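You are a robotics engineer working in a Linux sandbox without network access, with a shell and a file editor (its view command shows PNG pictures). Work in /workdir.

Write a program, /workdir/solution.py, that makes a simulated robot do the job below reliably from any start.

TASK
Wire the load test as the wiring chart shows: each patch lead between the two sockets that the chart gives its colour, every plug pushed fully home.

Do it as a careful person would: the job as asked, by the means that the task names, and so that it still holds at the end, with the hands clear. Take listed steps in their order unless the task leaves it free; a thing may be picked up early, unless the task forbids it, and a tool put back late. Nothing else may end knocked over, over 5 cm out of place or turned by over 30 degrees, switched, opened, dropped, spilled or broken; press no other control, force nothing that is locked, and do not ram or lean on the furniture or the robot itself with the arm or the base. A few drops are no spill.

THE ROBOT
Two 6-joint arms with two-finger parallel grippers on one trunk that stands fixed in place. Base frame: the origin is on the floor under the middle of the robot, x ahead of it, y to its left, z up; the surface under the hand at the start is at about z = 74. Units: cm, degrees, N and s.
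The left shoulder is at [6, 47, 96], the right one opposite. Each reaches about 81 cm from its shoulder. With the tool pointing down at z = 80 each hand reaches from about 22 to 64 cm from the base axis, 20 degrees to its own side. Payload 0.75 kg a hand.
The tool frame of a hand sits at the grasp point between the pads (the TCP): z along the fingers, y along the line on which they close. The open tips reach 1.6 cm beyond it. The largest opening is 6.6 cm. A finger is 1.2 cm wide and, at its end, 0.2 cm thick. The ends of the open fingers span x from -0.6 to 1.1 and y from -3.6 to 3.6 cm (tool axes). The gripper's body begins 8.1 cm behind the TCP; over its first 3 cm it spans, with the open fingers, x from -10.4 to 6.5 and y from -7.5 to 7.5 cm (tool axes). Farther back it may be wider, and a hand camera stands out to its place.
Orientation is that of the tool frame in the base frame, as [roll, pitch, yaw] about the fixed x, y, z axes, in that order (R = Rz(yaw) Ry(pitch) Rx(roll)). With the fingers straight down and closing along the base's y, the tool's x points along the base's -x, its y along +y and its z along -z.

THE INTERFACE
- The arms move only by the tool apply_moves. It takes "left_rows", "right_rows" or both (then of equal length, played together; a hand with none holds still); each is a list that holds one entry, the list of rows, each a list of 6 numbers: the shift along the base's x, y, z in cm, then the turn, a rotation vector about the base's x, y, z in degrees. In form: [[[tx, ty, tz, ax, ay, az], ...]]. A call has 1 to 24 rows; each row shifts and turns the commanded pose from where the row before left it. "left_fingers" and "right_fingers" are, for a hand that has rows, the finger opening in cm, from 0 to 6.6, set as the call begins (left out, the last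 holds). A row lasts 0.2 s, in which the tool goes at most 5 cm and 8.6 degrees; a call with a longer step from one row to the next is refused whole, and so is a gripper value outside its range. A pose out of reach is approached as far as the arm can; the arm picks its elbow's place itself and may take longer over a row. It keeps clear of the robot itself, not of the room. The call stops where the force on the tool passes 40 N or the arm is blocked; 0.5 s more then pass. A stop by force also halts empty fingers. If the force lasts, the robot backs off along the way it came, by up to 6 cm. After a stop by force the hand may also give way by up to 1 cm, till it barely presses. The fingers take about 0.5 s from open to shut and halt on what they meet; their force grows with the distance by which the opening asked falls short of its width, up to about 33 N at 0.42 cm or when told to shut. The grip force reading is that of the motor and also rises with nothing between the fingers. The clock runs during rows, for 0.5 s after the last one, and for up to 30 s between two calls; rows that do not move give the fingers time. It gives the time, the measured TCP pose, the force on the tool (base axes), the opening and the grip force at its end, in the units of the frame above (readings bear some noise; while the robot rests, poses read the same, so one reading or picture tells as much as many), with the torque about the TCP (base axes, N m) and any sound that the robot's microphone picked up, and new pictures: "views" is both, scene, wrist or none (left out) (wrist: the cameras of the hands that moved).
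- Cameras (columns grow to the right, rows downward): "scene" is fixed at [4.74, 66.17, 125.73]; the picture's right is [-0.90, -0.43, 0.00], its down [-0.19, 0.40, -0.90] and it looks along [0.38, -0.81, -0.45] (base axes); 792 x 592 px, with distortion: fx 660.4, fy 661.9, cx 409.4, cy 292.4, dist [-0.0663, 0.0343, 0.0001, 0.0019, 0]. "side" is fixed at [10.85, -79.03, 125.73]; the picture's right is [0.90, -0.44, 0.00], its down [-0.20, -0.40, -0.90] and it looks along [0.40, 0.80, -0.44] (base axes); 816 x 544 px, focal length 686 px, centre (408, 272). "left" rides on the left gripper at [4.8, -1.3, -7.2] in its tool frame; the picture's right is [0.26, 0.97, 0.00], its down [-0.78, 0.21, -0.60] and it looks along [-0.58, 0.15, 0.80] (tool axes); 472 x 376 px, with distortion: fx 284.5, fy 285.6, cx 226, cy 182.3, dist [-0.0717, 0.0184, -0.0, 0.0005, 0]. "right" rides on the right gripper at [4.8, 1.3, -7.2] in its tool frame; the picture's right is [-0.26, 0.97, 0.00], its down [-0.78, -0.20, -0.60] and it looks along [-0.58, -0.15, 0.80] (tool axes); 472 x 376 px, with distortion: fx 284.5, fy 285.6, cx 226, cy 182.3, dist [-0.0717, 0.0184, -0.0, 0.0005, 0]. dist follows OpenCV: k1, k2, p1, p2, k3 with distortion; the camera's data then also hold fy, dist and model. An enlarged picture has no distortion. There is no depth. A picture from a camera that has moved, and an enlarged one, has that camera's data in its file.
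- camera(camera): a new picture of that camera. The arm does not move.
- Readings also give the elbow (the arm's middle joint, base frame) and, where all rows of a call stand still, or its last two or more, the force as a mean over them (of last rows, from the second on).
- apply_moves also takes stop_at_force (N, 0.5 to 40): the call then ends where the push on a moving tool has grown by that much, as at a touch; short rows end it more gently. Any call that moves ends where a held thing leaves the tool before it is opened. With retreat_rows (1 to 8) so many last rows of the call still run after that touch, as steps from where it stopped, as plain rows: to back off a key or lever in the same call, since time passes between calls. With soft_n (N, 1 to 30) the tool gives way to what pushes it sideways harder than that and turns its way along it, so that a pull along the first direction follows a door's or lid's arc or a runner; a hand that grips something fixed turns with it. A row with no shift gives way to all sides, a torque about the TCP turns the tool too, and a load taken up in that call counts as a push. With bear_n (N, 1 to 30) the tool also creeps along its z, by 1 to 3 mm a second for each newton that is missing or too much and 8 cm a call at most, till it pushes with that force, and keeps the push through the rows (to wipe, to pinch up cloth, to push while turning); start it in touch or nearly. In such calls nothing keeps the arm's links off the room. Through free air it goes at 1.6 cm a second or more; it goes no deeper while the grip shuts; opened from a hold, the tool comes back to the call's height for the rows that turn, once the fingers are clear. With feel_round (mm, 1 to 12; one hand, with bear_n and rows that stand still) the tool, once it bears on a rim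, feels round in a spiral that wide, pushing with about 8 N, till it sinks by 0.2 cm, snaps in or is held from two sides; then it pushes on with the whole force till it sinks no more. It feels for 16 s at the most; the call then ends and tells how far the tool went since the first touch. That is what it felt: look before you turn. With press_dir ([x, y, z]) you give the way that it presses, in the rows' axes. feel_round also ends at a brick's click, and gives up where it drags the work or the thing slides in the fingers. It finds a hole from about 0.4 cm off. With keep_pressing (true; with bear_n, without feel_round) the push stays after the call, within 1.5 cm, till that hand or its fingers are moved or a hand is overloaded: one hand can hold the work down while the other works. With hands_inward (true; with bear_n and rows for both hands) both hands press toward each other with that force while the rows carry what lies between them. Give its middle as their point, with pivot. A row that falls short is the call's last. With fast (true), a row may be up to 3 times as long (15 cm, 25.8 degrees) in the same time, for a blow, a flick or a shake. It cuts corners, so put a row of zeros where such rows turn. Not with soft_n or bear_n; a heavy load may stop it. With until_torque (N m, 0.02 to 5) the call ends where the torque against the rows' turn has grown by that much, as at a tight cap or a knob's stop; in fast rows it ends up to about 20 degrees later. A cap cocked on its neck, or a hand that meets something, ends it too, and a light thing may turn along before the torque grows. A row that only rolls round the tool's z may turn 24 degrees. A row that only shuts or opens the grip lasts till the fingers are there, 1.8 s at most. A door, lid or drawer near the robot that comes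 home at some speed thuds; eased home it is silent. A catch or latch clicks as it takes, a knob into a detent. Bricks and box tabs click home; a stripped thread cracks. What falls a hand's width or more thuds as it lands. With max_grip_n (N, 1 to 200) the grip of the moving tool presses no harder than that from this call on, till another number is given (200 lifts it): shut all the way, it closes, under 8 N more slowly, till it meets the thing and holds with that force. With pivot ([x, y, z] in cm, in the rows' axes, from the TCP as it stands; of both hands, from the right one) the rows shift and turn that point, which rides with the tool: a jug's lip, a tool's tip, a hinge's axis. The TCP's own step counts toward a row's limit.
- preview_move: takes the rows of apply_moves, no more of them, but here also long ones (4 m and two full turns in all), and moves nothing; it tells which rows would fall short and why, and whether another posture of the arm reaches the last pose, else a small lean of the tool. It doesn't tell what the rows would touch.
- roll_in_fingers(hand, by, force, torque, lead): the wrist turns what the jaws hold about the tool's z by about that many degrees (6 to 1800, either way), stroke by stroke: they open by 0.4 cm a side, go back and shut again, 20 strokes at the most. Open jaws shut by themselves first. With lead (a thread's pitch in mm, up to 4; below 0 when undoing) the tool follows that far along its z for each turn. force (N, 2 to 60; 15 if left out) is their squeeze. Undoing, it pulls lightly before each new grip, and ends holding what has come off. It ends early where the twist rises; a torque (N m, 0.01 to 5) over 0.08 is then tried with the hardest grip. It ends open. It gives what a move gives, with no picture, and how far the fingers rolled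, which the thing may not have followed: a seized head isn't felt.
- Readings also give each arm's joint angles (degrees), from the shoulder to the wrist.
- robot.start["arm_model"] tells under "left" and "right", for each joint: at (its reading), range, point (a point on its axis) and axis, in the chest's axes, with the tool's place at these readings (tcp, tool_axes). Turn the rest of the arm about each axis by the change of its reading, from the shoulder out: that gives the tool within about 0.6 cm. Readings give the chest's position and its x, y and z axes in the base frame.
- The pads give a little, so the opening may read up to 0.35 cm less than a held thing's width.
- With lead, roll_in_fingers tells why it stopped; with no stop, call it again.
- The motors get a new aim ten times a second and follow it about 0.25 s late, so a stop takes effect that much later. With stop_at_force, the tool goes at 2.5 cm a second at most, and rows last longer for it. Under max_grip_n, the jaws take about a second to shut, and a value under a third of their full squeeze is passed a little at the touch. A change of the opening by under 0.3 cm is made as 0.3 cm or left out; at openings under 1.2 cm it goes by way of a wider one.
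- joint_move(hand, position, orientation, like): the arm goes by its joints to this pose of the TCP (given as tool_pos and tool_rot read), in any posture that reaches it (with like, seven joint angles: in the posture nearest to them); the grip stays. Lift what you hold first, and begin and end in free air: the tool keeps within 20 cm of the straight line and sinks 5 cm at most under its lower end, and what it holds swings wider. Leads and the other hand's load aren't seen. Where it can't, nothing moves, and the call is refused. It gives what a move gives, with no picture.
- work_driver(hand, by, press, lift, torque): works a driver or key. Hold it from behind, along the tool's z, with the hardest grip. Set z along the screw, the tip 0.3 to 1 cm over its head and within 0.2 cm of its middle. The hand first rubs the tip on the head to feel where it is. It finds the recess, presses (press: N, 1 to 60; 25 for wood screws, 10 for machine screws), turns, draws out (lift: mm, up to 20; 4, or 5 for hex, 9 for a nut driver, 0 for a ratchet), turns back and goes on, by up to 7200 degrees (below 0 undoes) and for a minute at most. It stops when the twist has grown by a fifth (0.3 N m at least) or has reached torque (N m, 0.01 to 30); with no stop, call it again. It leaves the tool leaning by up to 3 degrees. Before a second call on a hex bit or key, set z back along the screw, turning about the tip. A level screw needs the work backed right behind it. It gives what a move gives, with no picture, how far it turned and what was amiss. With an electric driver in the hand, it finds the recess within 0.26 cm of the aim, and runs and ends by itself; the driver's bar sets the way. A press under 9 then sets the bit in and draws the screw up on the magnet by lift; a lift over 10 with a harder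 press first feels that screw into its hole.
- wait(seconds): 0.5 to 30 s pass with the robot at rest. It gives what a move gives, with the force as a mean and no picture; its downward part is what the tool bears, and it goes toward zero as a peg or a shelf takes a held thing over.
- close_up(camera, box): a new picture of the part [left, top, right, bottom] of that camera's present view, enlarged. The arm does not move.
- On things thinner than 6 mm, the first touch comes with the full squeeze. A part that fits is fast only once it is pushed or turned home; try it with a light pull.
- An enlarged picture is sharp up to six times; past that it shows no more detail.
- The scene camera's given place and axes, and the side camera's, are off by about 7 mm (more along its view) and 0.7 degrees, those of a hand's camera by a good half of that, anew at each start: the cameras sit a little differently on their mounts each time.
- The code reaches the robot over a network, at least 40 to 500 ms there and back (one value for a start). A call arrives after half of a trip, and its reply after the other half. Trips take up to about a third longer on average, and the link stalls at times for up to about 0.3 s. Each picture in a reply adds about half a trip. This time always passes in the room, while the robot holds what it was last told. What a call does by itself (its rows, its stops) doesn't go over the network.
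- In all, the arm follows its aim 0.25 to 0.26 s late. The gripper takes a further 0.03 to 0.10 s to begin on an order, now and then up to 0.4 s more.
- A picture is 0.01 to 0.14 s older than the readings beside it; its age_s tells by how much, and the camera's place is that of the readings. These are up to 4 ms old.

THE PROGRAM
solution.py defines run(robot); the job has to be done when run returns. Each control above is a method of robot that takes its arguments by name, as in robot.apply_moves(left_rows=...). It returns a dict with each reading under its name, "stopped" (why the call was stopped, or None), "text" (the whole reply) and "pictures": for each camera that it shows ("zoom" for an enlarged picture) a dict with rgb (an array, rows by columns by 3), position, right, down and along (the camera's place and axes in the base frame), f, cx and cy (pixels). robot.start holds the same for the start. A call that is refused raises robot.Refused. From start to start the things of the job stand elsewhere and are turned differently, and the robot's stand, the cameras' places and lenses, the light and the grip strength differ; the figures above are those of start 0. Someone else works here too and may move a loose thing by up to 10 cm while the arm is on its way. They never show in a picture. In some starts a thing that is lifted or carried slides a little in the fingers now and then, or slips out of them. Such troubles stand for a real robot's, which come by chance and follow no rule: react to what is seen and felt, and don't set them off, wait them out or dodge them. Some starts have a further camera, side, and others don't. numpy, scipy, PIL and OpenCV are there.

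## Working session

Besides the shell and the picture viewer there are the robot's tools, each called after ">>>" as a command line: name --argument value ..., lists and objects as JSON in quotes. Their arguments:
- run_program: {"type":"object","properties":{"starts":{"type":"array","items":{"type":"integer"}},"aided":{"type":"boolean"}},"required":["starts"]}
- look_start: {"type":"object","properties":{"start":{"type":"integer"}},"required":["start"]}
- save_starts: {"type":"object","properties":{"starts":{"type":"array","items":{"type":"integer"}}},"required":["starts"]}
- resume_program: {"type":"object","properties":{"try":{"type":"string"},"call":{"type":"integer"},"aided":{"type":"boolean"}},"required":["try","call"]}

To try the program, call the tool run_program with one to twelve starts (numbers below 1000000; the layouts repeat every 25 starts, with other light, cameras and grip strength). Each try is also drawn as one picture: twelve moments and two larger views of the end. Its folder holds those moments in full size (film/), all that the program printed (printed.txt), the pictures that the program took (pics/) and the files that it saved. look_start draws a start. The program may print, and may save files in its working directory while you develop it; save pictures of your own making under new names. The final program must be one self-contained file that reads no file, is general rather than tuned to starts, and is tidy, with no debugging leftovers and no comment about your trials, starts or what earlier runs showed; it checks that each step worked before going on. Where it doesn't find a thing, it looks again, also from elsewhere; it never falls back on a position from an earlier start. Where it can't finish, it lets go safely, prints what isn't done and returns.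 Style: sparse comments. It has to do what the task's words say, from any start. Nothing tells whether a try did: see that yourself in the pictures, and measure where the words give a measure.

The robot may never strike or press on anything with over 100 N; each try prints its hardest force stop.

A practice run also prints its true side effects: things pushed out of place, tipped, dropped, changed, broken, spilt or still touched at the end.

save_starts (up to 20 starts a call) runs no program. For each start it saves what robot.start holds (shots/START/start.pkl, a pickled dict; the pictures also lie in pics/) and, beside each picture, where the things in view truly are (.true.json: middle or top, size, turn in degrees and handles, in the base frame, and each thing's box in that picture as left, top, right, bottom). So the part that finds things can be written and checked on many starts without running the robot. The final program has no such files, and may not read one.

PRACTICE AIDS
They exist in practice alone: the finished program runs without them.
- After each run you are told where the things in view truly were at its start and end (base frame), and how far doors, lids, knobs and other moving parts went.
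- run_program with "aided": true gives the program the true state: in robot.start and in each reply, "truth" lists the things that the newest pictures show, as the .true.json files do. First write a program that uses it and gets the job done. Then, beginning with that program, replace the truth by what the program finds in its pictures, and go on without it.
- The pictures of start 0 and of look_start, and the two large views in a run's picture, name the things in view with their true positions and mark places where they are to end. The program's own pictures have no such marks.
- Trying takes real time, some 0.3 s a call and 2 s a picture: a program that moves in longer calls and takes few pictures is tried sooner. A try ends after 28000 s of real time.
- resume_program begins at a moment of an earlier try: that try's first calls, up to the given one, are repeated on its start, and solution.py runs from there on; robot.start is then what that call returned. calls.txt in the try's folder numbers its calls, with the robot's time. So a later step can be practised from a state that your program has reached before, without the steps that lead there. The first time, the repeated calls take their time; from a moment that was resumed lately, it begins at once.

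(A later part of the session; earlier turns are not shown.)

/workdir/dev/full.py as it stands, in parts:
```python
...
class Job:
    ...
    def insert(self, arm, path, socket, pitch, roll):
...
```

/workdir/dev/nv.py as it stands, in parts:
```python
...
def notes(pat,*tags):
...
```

View /workdir/v/a.png

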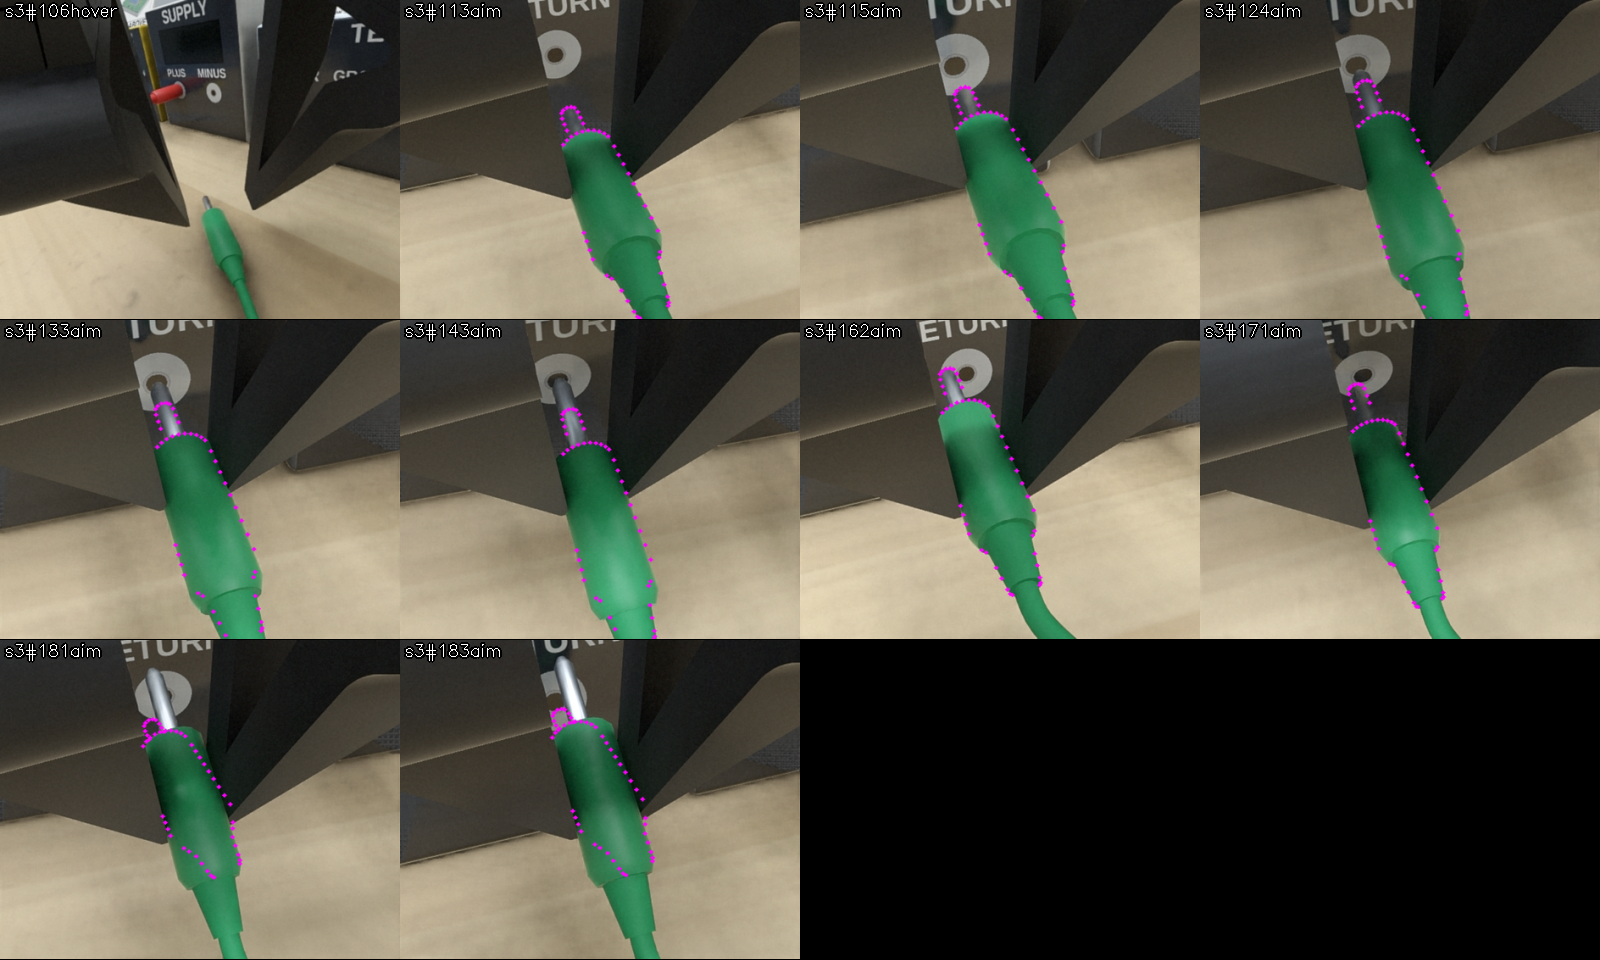

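```bash
cd /workdir; cat > /tmp/lu.py <<'E'
import sys; sys.path.insert(0,'/workdir/dev')
from nv import *
from collections import defaultdict
D=defaultdict(list); seqs=[]; cur=[]
for n in notes(sys.argv[1]):
    if n['tag']=='aim': cur.append(n)
    elif cur: seqs.append((cur,n['tag'])); cur=[]
for s,t in seqs:
    for k,n in enumerate(s):
        if n['seen']>.65: D[k].append(np.r_[n['miss']*[1,n['view'].arm.side,1],n['axis']])
    if len(s)>=5: print(s[0]['id'],'s%d'%s[0]['socket'],t,' | '.join('%.1f %.2f %.2f a%.0f %.0f s%.0f h%.0f'%(*n['miss'],*n['axis'],n['seen']*10,n['share']*10) for n in s))
for k in D: A=np.array(D[k]); print(k,len(A),np.median(A,0),1.48*np.median(abs(A-np.median(A,0)),0))
A=np.array([[s[0]['ahead'],s[0]['seen'],s[0]['view'].arm.width] for s,t in seqs]); print(np.percentile(A,[0,5,25,50,75,95,100],axis=0).T)
E
python3 /tmp/lu.py '017*'; grep -h -B1 "sits badly" runs/017*/log.txt | cut -c1-150
```

```text
017s1#24 s8 pushed 2.7 -0.98 -0.72 a-1 -3 s8 h10 | 1.2 -0.20 -0.04 a0 -0 s8 h9 | 0.7 0.23 0.08 a0 -0 s8 h7 | 1.0 -0.22 -0.20 a1 0 s7 h8 | 0.7 -0.05 -0.04 a1 0 s8 h8
017s1#233 s5 pushed 3.3 0.49 -0.16 a-0 1 s8 h5 | 1.1 -0.24 0.11 a-0 0 s8 h9 | 0.9 0.30 -0.08 a-1 0 s9 h6 | 1.1 -0.18 0.00 a-0 0 s9 h9 | 0.9 0.01 -0.27 a-1 1 s9 h7
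017s3#215 s4 trouble 1.0 -5.38 2.25 a6 -4 s7 h1 | 0.7 -5.18 2.26 a6 -3 s7 h1 | 0.8 -5.07 2.49 a6 -3 s8 h1 | 0.7 -5.07 2.70 a6 -3 s7 h1 | 0.7 -5.02 2.69 a7 -3 s7 h1 | 0.7 -5.00 2.73 a7 -3 s6 h1 | 0.0 -5.24 2.64 a9 -3 s7 h1
017s4#212 s6 trouble 3.3 0.41 1.40 a-3 -12 s6 h7 | 1.0 -0.08 0.08 a1 -2 s7 h4 | 1.0 -0.04 0.10 a-1 -2 s6 h5 | 1.0 -0.02 -0.03 a0 0 s7 h2 | 1.3 -0.20 0.03 a-0 -0 s6 h4 | 1.1 -0.39 -0.11 a-0 -0 s7 h2 | 1.1 -0.46 -0.49 a0 1 s6 h3
017s5#84 s8 pushed 1.7 0.26 -0.17 a-0 3 s8 h8 | 1.2 -0.27 -0.20 a-0 0 s9 h10 | 0.8 0.02 -0.37 a-0 0 s9 h7 | 1.3 0.03 0.03 a-0 -0 s8 h9 | 0.9 -0.02 -0.28 a-0 1 s9 h8
017s7#185 s4 pushed 4.4 0.67 0.63 a-1 2 s8 h10 | 1.1 -0.21 -0.24 a1 -2 s9 h7 | 0.9 -0.18 -0.08 a0 -0 s9 h8 | 1.0 0.12 -0.23 a0 0 s9 h8 | 0.9 -0.13 -0.02 a0 0 s9 h8
017s7#226 s1 missed 3.6 0.93 -0.65 a-2 6 s5 h10 | 1.4 -0.27 1.19 a4 -15 s6 h4 | 0.9 0.17 -0.49 a-1 3 s6 h3 | 1.1 -0.04 -0.13 a1 -1 s7 h3 | 0.5 -0.04 0.34 a0 -0 s7 h4 | 0.4 -0.12 0.01 a0 -0 s8 h4
0 75 [ 2.72  0.41 -0.13  0.04  0.03] [0.73 0.42 0.35 0.88 1.98]
1 75 [ 1.06  0.07 -0.04  0.03 -0.16] [0.13 0.1  0.13 0.41 0.64]
2 41 [ 0.88 -0.02 -0.16 -0.01  0.2 ] [0.16 0.1  0.11 0.45 0.69]
3 17 [ 0.95  0.05 -0.06  0.08  0.1 ] [0.16 0.1  0.11 0.45 0.54]
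4 6 [ 0.81 -0.02 -0.03  0.21  0.32] [0.13 0.08 0.36 0.68 0.84]
6 1 [ 0.05 -5.24  2.64  9.19 -2.78] [0. 0. 0. 0. 0.]
5 2 [ 0.74  0.13 -0.05 -0.04 -0.29] [0.5  0.37 0.08 0.18 0.15]
[[-0.09 -0.05  0.4   0.68  0.89  1.08  1.53]
 [ 0.38  0.5   0.75  0.81  0.85  0.93  0.98]
 [ 1.02  1.03  1.04  1.04  1.05  1.06  1.09]]
   372 r [32.56, -12.09, 77.23] [175.8, 24.3, 177.8] F [-0.4, -0.6, 2.8] w 0.0 q4,5 -42 29  t 957.5 
372 TROUBLE text=the plug sits badly in the fingers
--
   249 l [42.08, 7.0, 76.12] [176.2, 25.3, 177.5] F [0.6, -1.5, 2.0] w 1.09 q4,5 -33 44  t 608.7 
249 TROUBLE text=the plug sits badly in the fingers
```

```bash
cd /workdir; ls; ls dev runs; wc -l dev/p*.py; cat dev/p1_base.py
```

```text
dev
pics
runs
shots
solution.py
start0
v
dev:
__pycache__
ba.py
build.py
fitk.py
full.py
geo.py
kin.py
lib.py
mont.py
nv.py
p1_base.py
p2_plugs.py
p3_held.py
p4_hand.py
p5_job.py
plot.py
rec.py
sum.sh
truth.py
vis.py

runs:
002_start1
004_start0
005_start0
006_start0
007_start0
008_start0
009_start0
010_start0
011_start0
012_start0
013_start1
013_start2
013_start3
013_start4
013_start5
013_start6
014_start2
014_start3
014_start6
015_start1
015_start2
015_start3
015_start7
016_start1
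016_start2
016_start3
016_start4
016_start5
016_start7
017_start1
017_start2
017_start3
017_start4
017_start5
017_start7
  392 dev/p1_base.py
   89 dev/p2_plugs.py
  114 dev/p3_held.py
   64 dev/p4_hand.py
  431 dev/p5_job.py
   11 dev/plot.py
 1101 total
"""Wire the load test: read the chart, then plug each lead into its two sockets."""
from collections import Counter
from itertools import permutations, product

import cv2
import numpy as np
from scipy.optimize import least_squares
from scipy.spatial.transform import Rotation as Rot

COLOURS = ('red', 'yellow', 'green', 'blue', 'black')
SOCKETS = 2 * len(COLOURS)
TABLE, PANEL = 74.0, 52.0
RING_R, HOLE_R = 0.8, 0.235
BARREL_R, PIN_R = 0.59, 0.2
SHOULDER, PIN_ROOT, PIN_TIP = 1.33, 1.5, 3.1
X, Y, Z = np.eye(3)

JOINTS = [0, 1, 3, 4, 5, 6]
PLAY = np.radians([0.2, 0.7, 0.5, 0.15, 0.2, 0.1])
STIFFNESS = np.degrees([1.33, 4.0, 5.0, 0.93, 1.8, 0.5]) * 100
OFFSET_SPREAD = np.radians([0.9, 0.35, 0.35, 2.5, 1.5, 2.3])
OPEN = 6.6


class Failed(Exception):
    """A step did not work; the caller may try it another way."""


class Moved(Failed):
    """A plug no longer lies where it was seen."""


def unit(v):
    return v / np.linalg.norm(v, axis=-1, keepdims=True)


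def heading(yaw):
    yaw = np.radians(yaw)
    return np.stack([np.cos(yaw), np.sin(yaw), np.zeros_like(yaw)], -1)


def attitude(yaw=0.0, pitch=0.0, roll=0.0):
    """Fingers down, leaning forward by pitch, rolled about the heading."""
    return Rot.from_euler('ZXY', [yaw, roll, 180 - pitch], degrees=True)


def split(motion, step):
    """Equal rows that add up to this shift and turn."""
    count = int(max(np.linalg.norm(motion[:3]) / step, np.linalg.norm(motion[3:]) / 7.5)) + 1
    return [motion / count] * count


def climb(score, start, steps, shrinks=(1, 0.4, 0.15)):
    """Coarse-to-fine grid search; score takes many trials at once."""
    grid = np.array(list(product(range(-2, 3), repeat=len(start)))) * steps
    best = np.array(start, float)
    for shrink in shrinks:
        trials = best + grid * shrink
        values = score(trials, shrink)
        best = trials[values.argmax()]
    return best, values.max()


class Arm:
    """One arm, moved and located by its calibrated kinematics."""

    def __init__(self, robot, name):
        self.robot, self.name = robot, name
        self.side = 1 if name == 'left' else -1
        model, chest = robot.start['arm_model'][name], np.array(robot.start['chest position'])
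        self.rest = np.radians(model['at'])[JOINTS]
        self.points = np.array(model['point'])[JOINTS] + chest
        self.axes = unit(np.array(model['axis'])[JOINTS])
        self.tool = np.array(model['tcp']) + chest, Rot.from_matrix(np.array(model['tool_axes']).T).as_matrix()
        self.offsets, self.slack, self.lead = np.zeros((3, 6))
        self.mount, self.panel_error, self.table = np.zeros(3), 0.2, TABLE
        self.touched = self.parked = self.snapped = False
        self.read(robot.start)

    def read(self, reply):
        self.reply = reply
        self.q = np.radians(reply[self.name + '_joint angles'])[JOINTS]
        self.width = reply[self.name + '_width']
        self.force = np.array(reply.get(self.name + '_mean force', reply[self.name + '_ft_force']))
        self.reading = (np.array(reply[self.name + '_tool_pos']),
                        Rot.from_euler('xyz', reply[self.name + '_tool_rot'], degrees=True))
        self.pos, self.rot = self.true_pose(self.q, *self.reading)

    def forward(self, q):
        turn, shift, points, axes = np.eye(3), np.zeros(3), [], []
        for point, axis, step in zip(self.points, self.axes,
                                     Rot.from_rotvec(self.axes * (q - self.rest)[:, None]).as_matrix()):
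            points.append(turn @ point + shift)
            axes.append(turn @ axis)
            shift = shift + turn @ (point - step @ point)
            turn = turn @ step
        pos = turn @ self.tool[0] + shift
        return pos, turn @ self.tool[1], np.vstack([np.cross(axes, pos - points).T, np.transpose(axes)])

    def error(self, q, offsets=None):
        """Shift and turn from the read pose to the true one."""
        p0, r0, _ = self.forward(q)
        p1, r1, _ = self.forward(q + (self.offsets if offsets is None else offsets))
        return p1 - p0, Rot.from_matrix(r1 @ r0.T)

    def true_pose(self, q, pos, rot):
        shift, turn = self.error(q)
        return pos + shift, turn * rot

    def joint_change(self, start, shift, turn):
        """How the joints move when the tool shifts and turns along a straight line."""
        q, weights = start.copy(), np.array([1, 1, 1, 20, 20, 20])
        p0, r0, _ = self.forward(q)
        count = int(max(np.linalg.norm(shift) / 2, np.linalg.norm(turn) / 0.05)) + 1
        for part in np.r_[np.linspace(0, 1, count + 1)[1:], 1, 1]:
            p, r, jac = self.forward(q)
            miss = np.r_[p0 + shift * part - p, (Rot.from_rotvec(turn * part) * Rot.from_matrix(r0 @ r.T)).as_rotvec()]
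            jac = jac * weights[:, None]
            q += np.linalg.solve(jac.T @ jac + 0.3 * np.eye(6), jac.T @ (miss * weights))
        return q - start

    def posture(self, pos, rot):
        """Share of the arm's full stretch, and the wrist's bend (degrees) in the arm's plane and across it."""
        shoulder, elbow, wrist = self.points[[1, 2, 4]]
        upper, lower = np.linalg.norm(elbow - shoulder), np.linalg.norm(wrist - elbow)
        along = rot.apply(Z)
        span = pos - along * np.linalg.norm(self.tool[0] - wrist) - shoulder
        length, out = np.linalg.norm(span), unit(span * [1, 1, 0])
        forearm = np.arcsin(span[2] / length) - np.arccos(
            min(1.0, (length ** 2 + lower ** 2 - upper ** 2) / (2 * length * lower)))
        return (length / (upper + lower), np.degrees(forearm - np.arctan2(along[2], along @ out)),
                np.degrees(np.arcsin(np.cross(out, along)[2])))

    def send(self, rows, fingers=None, look=False, **options):
        rows = np.asarray(rows, float).tolist()
        if fingers is not None:
            options[self.name + '_fingers'] = fingers
        while rows:
            count = len(rows) if len(rows) <= 24 else 12
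            options[self.name + '_rows'], rows = [rows[:count]], rows[count:]
            self.read(self.robot.apply_moves(views='wrist' if look and not rows else 'none', **options))
            self.snapped |= 'snap' in self.reply.get('heard', '')
            if self.reply['stopped']:
                break
        return not self.reply['stopped']

    def move(self, *path, step=4.0, rest=1, **options):
        """Along straight lines through true poses (place, attitude), taking up the play of the joints."""
        q, (pos, rot), rows = self.q, self.reading, []
        for place, aim in path:
            here, facing = self.true_pose(q, pos, rot)
            change = self.joint_change(q, place - here, (aim * facing.inv()).as_rotvec())
            lean = np.tanh(change / np.radians(0.2))
            slack = PLAY * lean + self.slack * (1 - np.abs(lean))
            extra = self.forward(q + change)[2] @ slack - self.forward(q)[2] @ self.slack
            q, self.slack = q + change, slack
            shift, turn = self.error(q)
            leg = np.r_[place - shift - pos, (turn.inv() * aim * rot.inv()).as_rotvec()] + extra
            pos, rot = place - shift, turn.inv() * aim
            rows += split(np.r_[leg[:3], np.degrees(leg[3:])], step)
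        return self.send(rows + [np.zeros(6)] * rest, **options)

    def grip(self, width, look=False):
        return self.send(np.zeros((4, 6)), width, look)

    def holds(self):
        return 0.85 < self.width < 1.25

    def bear(self, *forces, advance=0.0):
        """Lead the hand so far that the soft joints push a held plug with these forces in turn."""
        pos, rot, jac = self.forward(self.q)
        lever = jac[:3] + np.cross(jac[3:].T, rot @ [-1.5, 0, 2.3]).T
        rows = split(np.r_[advance * X, 0, 0, 0], 0.35) if advance else []
        for force in forces:
            ahead, turned, _ = self.forward(self.q + lever.T @ force / STIFFNESS)
            lead = np.r_[ahead - pos, Rot.from_matrix(turned @ rot.T).as_rotvec(degrees=True)]
            rows += split(lead - self.lead, 0.45 if np.any(force) else 1.5)
            self.lead = lead
        self.lead = self.lead * self.send(rows + [np.zeros(6)] * 2)

    def view(self):
        pictures = self.reply['pictures'] if self.name in self.reply['pictures'] else self.robot.camera(camera=self.name)['pictures']
        return View(self, pictures[self.name])

    def zoom(self, points, margin):
        """An enlarged picture that holds these points."""
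        size = np.array(self.robot.start['pictures'][self.name]['rgb'].shape[1::-1])
        lens = self.robot.start['pictures'][self.name]
        wide = View(self, lens, self.camera_pose())
        uv = wide.project(points)
        half = size * min(max((np.ptp(uv, axis=0) / 2 + margin) / size), 0.5)
        middle = np.clip((uv.min(0) + uv.max(0)) / 2, half, size - half)
        reply = self.robot.close_up(camera=self.name, box=np.r_[middle - half, middle + half].tolist())
        return View(self, reply['pictures']['zoom'])

    def camera_pose(self):
        start = self.robot.start
        picture = start['pictures'][self.name]
        turn = self.reading[1] * Rot.from_euler('xyz', start[self.name + '_tool_rot'], degrees=True).inv()
        return (self.reading[0] + turn.apply(np.subtract(picture['position'], start[self.name + '_tool_pos'])),
                turn.apply([picture[k] for k in ('right', 'down', 'along')]))


class View:
    """A wrist picture with its camera at the calibrated place."""

    def __init__(self, arm, picture, pose=None):
        self.arm, self.rgb = arm, picture['rgb']
        self.f = np.array([picture['f'], picture.get('fy', picture['f'])])
        self.centre = np.array([picture['cx'], picture['cy']])
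        self.k1, self.k2 = picture.get('dist', (0, 0))[:2]
        self.clear = np.ones(self.rgb.shape[:2], np.float32)
        pos, axes = pose or (picture['position'], [picture[k] for k in ('right', 'down', 'along')])
        self.taken = arm.q, arm.reading, np.array(pos), Rot.from_matrix(np.transpose(axes))
        self.place()

    def place(self, offsets=None):
        q, (tcp, rot), pos, axes = self.taken
        shift, turn = self.arm.error(q, offsets)
        self.tcp, self.rot = tcp + shift, turn * rot
        self.pos = self.tcp + turn.apply(pos - tcp) + self.rot.apply(self.arm.mount)
        self.axes = (turn * axes).as_matrix()

    def project(self, points):
        c = (np.asarray(points) - self.pos) @ self.axes
        n = c[..., :2] / np.maximum(c[..., 2:], 1e-3)
        r2 = np.minimum((n * n).sum(-1, keepdims=True), 2.0)
        return n * (1 + self.k1 * r2 + self.k2 * r2 * r2) * self.f + self.centre

    def hit(self, pixels, axis, value):
        """Where the rays of these pixels meet the plane on which coordinate axis has that value."""
        n = bent = (np.asarray(pixels, float) - self.centre) / self.f
        for _ in range(5):
            r2 = (n * n).sum(-1, keepdims=True)
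            n = bent / (1 + self.k1 * r2 + self.k2 * r2 * r2)
        ray = np.concatenate([n, np.ones_like(n[..., :1])], -1) @ self.axes.T
        return self.pos + ray * ((value - self.pos[axis]) / ray[..., axis:axis + 1])

    def sample(self, image, points):
        uv = self.project(points).astype(np.float32)
        return cv2.remap(image, uv[..., 0], uv[..., 1], cv2.INTER_LINEAR)


def plane_grid(origin, across, down, width, height, scale):
    i, j = np.meshgrid(np.arange(int(width * scale)), np.arange(int(height * scale)))
    return origin + (i[..., None] * across + j[..., None] * down) / scale


def peaks(score, least, gap):
    top = (score >= cv2.dilate(score, np.ones((gap, gap), np.uint8))) & (score > least)
    top[[0, -1]] = top[:, [0, -1]] = False
    return np.argwhere(top)


def subpixel(score, j, i):
    def offset(a, b, c):
        return 0.5 * (a - c) / min(a - 2 * b + c, -1e-9)
    return np.array([i + offset(*score[j, i - 1:i + 2]), j + offset(*score[j - 1:j + 2, i])])


def correlate(image, template, support):
    t = (template - template[support].mean()) * support
    box = support.astype(np.float32) / support.sum()
    mean = cv2.filter2D(image, -1, box)
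    spread = np.sqrt(np.maximum(cv2.filter2D(image * image, -1, box) - mean * mean, 25))
    return cv2.filter2D(image, -1, (t / np.sqrt((t * t).sum() * support.sum())).astype(np.float32)) / spread


def find_rings(view, panel_x):
    """Pixels of the socket rings that lie in one row, from left to right."""
    scale, origin = 10, np.array([panel_x, 55, TABLE + 16])
    gray = view.sample(view.rgb.astype(np.float32).mean(2), plane_grid(origin, -Y, -Z, 110, 24, scale))
    blur = scale * np.linalg.norm(view.pos - [panel_x, view.pos[1], TABLE]) / view.f[0]
    radius = np.hypot(*np.mgrid[-14:15, -14:15]) / scale
    score = np.zeros_like(gray)
    for size in (0.77, 0.94, 1.12):
        ring = ((radius < RING_R * size) & (radius > HOLE_R * size)).astype(np.float32)
        score = np.maximum(score, correlate(gray, cv2.GaussianBlur(ring, (0, 0), blur), radius < 1.23 * size))
    found = []
    for j, i in peaks(score, 0.7, 15):
        patch = gray[j - 14:j + 15, i - 14:i + 15]
        if patch.shape == radius.shape:
            inner, outer = patch[(radius > 0.35) & (radius < 0.55)], patch[(radius > 1.05) & (radius < 1.3)]
            if np.median(inner) > 1.5 * np.median(outer) and np.percentile(outer, 5) > 0:
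                found.append(subpixel(score, j, i) / scale)
    found = np.array(sorted(found, key=lambda p: p[0])).reshape(-1, 2)
    row = found[:0]
    for k, a in enumerate(found):
        for b in found[k + 1:]:
            d = unit(b - a)
            near = np.abs((found - a) @ [d[1], -d[0]]) < 0.3
            if abs(d[1]) < 0.25 and near.sum() > len(row):
                row = found[near]
    return view.project(origin - row @ [Y, Z])


def match_row(view, pixels, sockets, doubt):
    """Which socket each ring is, from the pattern of their gaps; None if that is not clear."""
    if len(pixels) < 2:
        return None
    seen, known = view.hit(pixels, 0, sockets[:, 0].mean())[:, 1], sockets[:, 1]
    fits = []
    for i in range(len(known)):
        for j in range(i + len(seen) - 1, len(known)):
            stretch = (known[j] - known[i]) / (seen[-1] - seen[0])
            mapped = known[i] + stretch * (seen - seen[0])
            index = np.abs(mapped[:, None] - known).argmin(1)
            cost = (((mapped - known[index]) / 0.35) ** 2).sum() + (np.log(stretch) / (0.03 * doubt)) ** 2
            fits.append((cost + ((mapped - seen).mean() / doubt) ** 2, tuple(index)))
    fits.sort()
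    if fits and fits[0][0] < 25 and not any(c < fits[0][0] + 6 and k != fits[0][1] for c, k in fits):
        return np.array(fits[0][1])
    return None


def fit_rig(arms, sightings, sockets):
    """Socket places that explain all ring sightings; sets the joint offsets of the arms as well."""
    def places(p):
        y = p[15:]
        return np.c_[p[12] + p[14] * (y - y.mean()), y, np.full(len(y), p[13])]

    def misfit(p):
        out = [p[:12], p[14:15] / 0.02]
        for view, pixels, index in sightings:
            offsets = p[:12].reshape(2, 6)[arms.index(view.arm)] * OFFSET_SPREAD
            view.place(offsets)
            out.append((view.project(places(p)[index]) - pixels).ravel() * 2 / np.sqrt(len(index)))
            out.append((view.tcp - view.taken[1][0]) / 1.5)
        return np.concatenate(out)

    first = np.r_[np.concatenate([arm.offsets / OFFSET_SPREAD for arm in arms]),
                  sockets[:, 0].mean(), sockets[:, 2].mean(), 0, sockets[:, 1]]
    p = least_squares(misfit, first, loss='soft_l1', ftol=1e-4).x
    for arm, offsets in zip(arms, p[:12].reshape(2, 6)):
        arm.offsets = offsets * OFFSET_SPREAD
        arm.read(arm.reply)
    return places(p)


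def calibrate_fingers(arm, views):
    """Find what the open fingers hide, and from their tips where the camera really sits."""
    brightest = cv2.GaussianBlur(np.max([v.rgb for v in views], 0).max(2), (0, 0), 1)
    labels = cv2.connectedComponents((brightest < 0.5 * np.median(brightest[:60])).astype(np.uint8))[1]
    view, fingers, corners, tips = views[0], np.zeros(labels.shape, bool), [], []
    for side in (-1, 1):
        tip, inward, shank = view.tcp + view.rot.apply(
            [[0.6, side * OPEN / 2, 1.6], [1.6, side * (OPEN / 2 - 1), 1.6], [0.6, side * (OPEN / 2 + 0.8), -0.5]])
        u, v = view.project(shank).astype(int)
        near = labels[v - 15:v + 15, u - 15:u + 15]
        if not near.any():
            raise Failed('the fingers are not seen')
        finger = labels == np.bincount(near[near > 0]).argmax()
        pixels = np.argwhere(finger)[:, ::-1]
        pixels = pixels[np.linalg.norm(pixels - view.project(tip), axis=1) < 45]
        way = unit(view.project(inward) - view.project(tip))
        corners.append(pixels[np.argsort(pixels @ way)[-3:]].mean(0) + 1.5 * way)
        tips.append(tip)
        fingers |= finger

    def misfit(mount):
        return np.r_[(view.project(tips - view.rot.apply(mount)) - corners).ravel(), mount / 0.5]

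    arm.mount = arm.mount + least_squares(misfit, np.zeros(3)).x
    arm.clear = 1 - cv2.dilate(fingers.astype(np.float32), np.ones((7, 7), np.uint8))
    for view in views:
        view.place()


def read_chart(view, middle):
    """Lead colours of the sockets from left to right: lines across the chart that cut ten wires vote on them."""
    scale, votes = 10, Counter()
    hues = {'red': (1, 0, 0), 'yellow': (1, 0.8, 0), 'green': (0, 1, 0.4), 'blue': (0, 0.35, 1)}
    for tilt in (-0.04, -0.02, 0, 0.02, 0.04):
        grid = plane_grid(middle + [15, 30, 24 - 30 * tilt], tilt * Z - Y, -Z, 60, 28, scale)
        flat = cv2.GaussianBlur(view.sample(view.rgb.astype(np.float32), grid), (0, 0), 0.8)
        paper = cv2.morphologyEx(flat, cv2.MORPH_CLOSE, np.ones((1, 13), np.uint8)) + 1
        tint = flat / paper
        ink = (tint.min(2) < 0.7) & (paper.min(2) > 0.6 * np.percentile(paper.min(2), 95))
        for row, marks in zip(tint, ink):
            ends = np.flatnonzero(np.diff(np.r_[0, marks, 0])).reshape(-1, 2)
            names = []
            for a, b in ends:
                c = row[a + row[a:b].min(1).argmin()]
                hue = (c - c.min()) / (np.ptp(c) + 1e-6)
                names.append('black' if np.ptp(c) < 0.25 * (1 - c.min())
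                             else min(hues, key=lambda name: np.linalg.norm(hue - hues[name])))
            for k in range(len(names) - SOCKETS + 1):
                gaps = np.diff(ends[k:k + SOCKETS].mean(1))
                if sorted(names[k:k + SOCKETS]) == sorted(COLOURS * 2) and gaps.max() < 2.2 * gaps.min():
                    votes[tuple(names[k:k + SOCKETS])] += 1
    (wiring, count), (_, rival) = (votes.most_common(2) + [(None, 0)] * 2)[:2]
    return wiring if count >= 4 + 2 * rival else None
```

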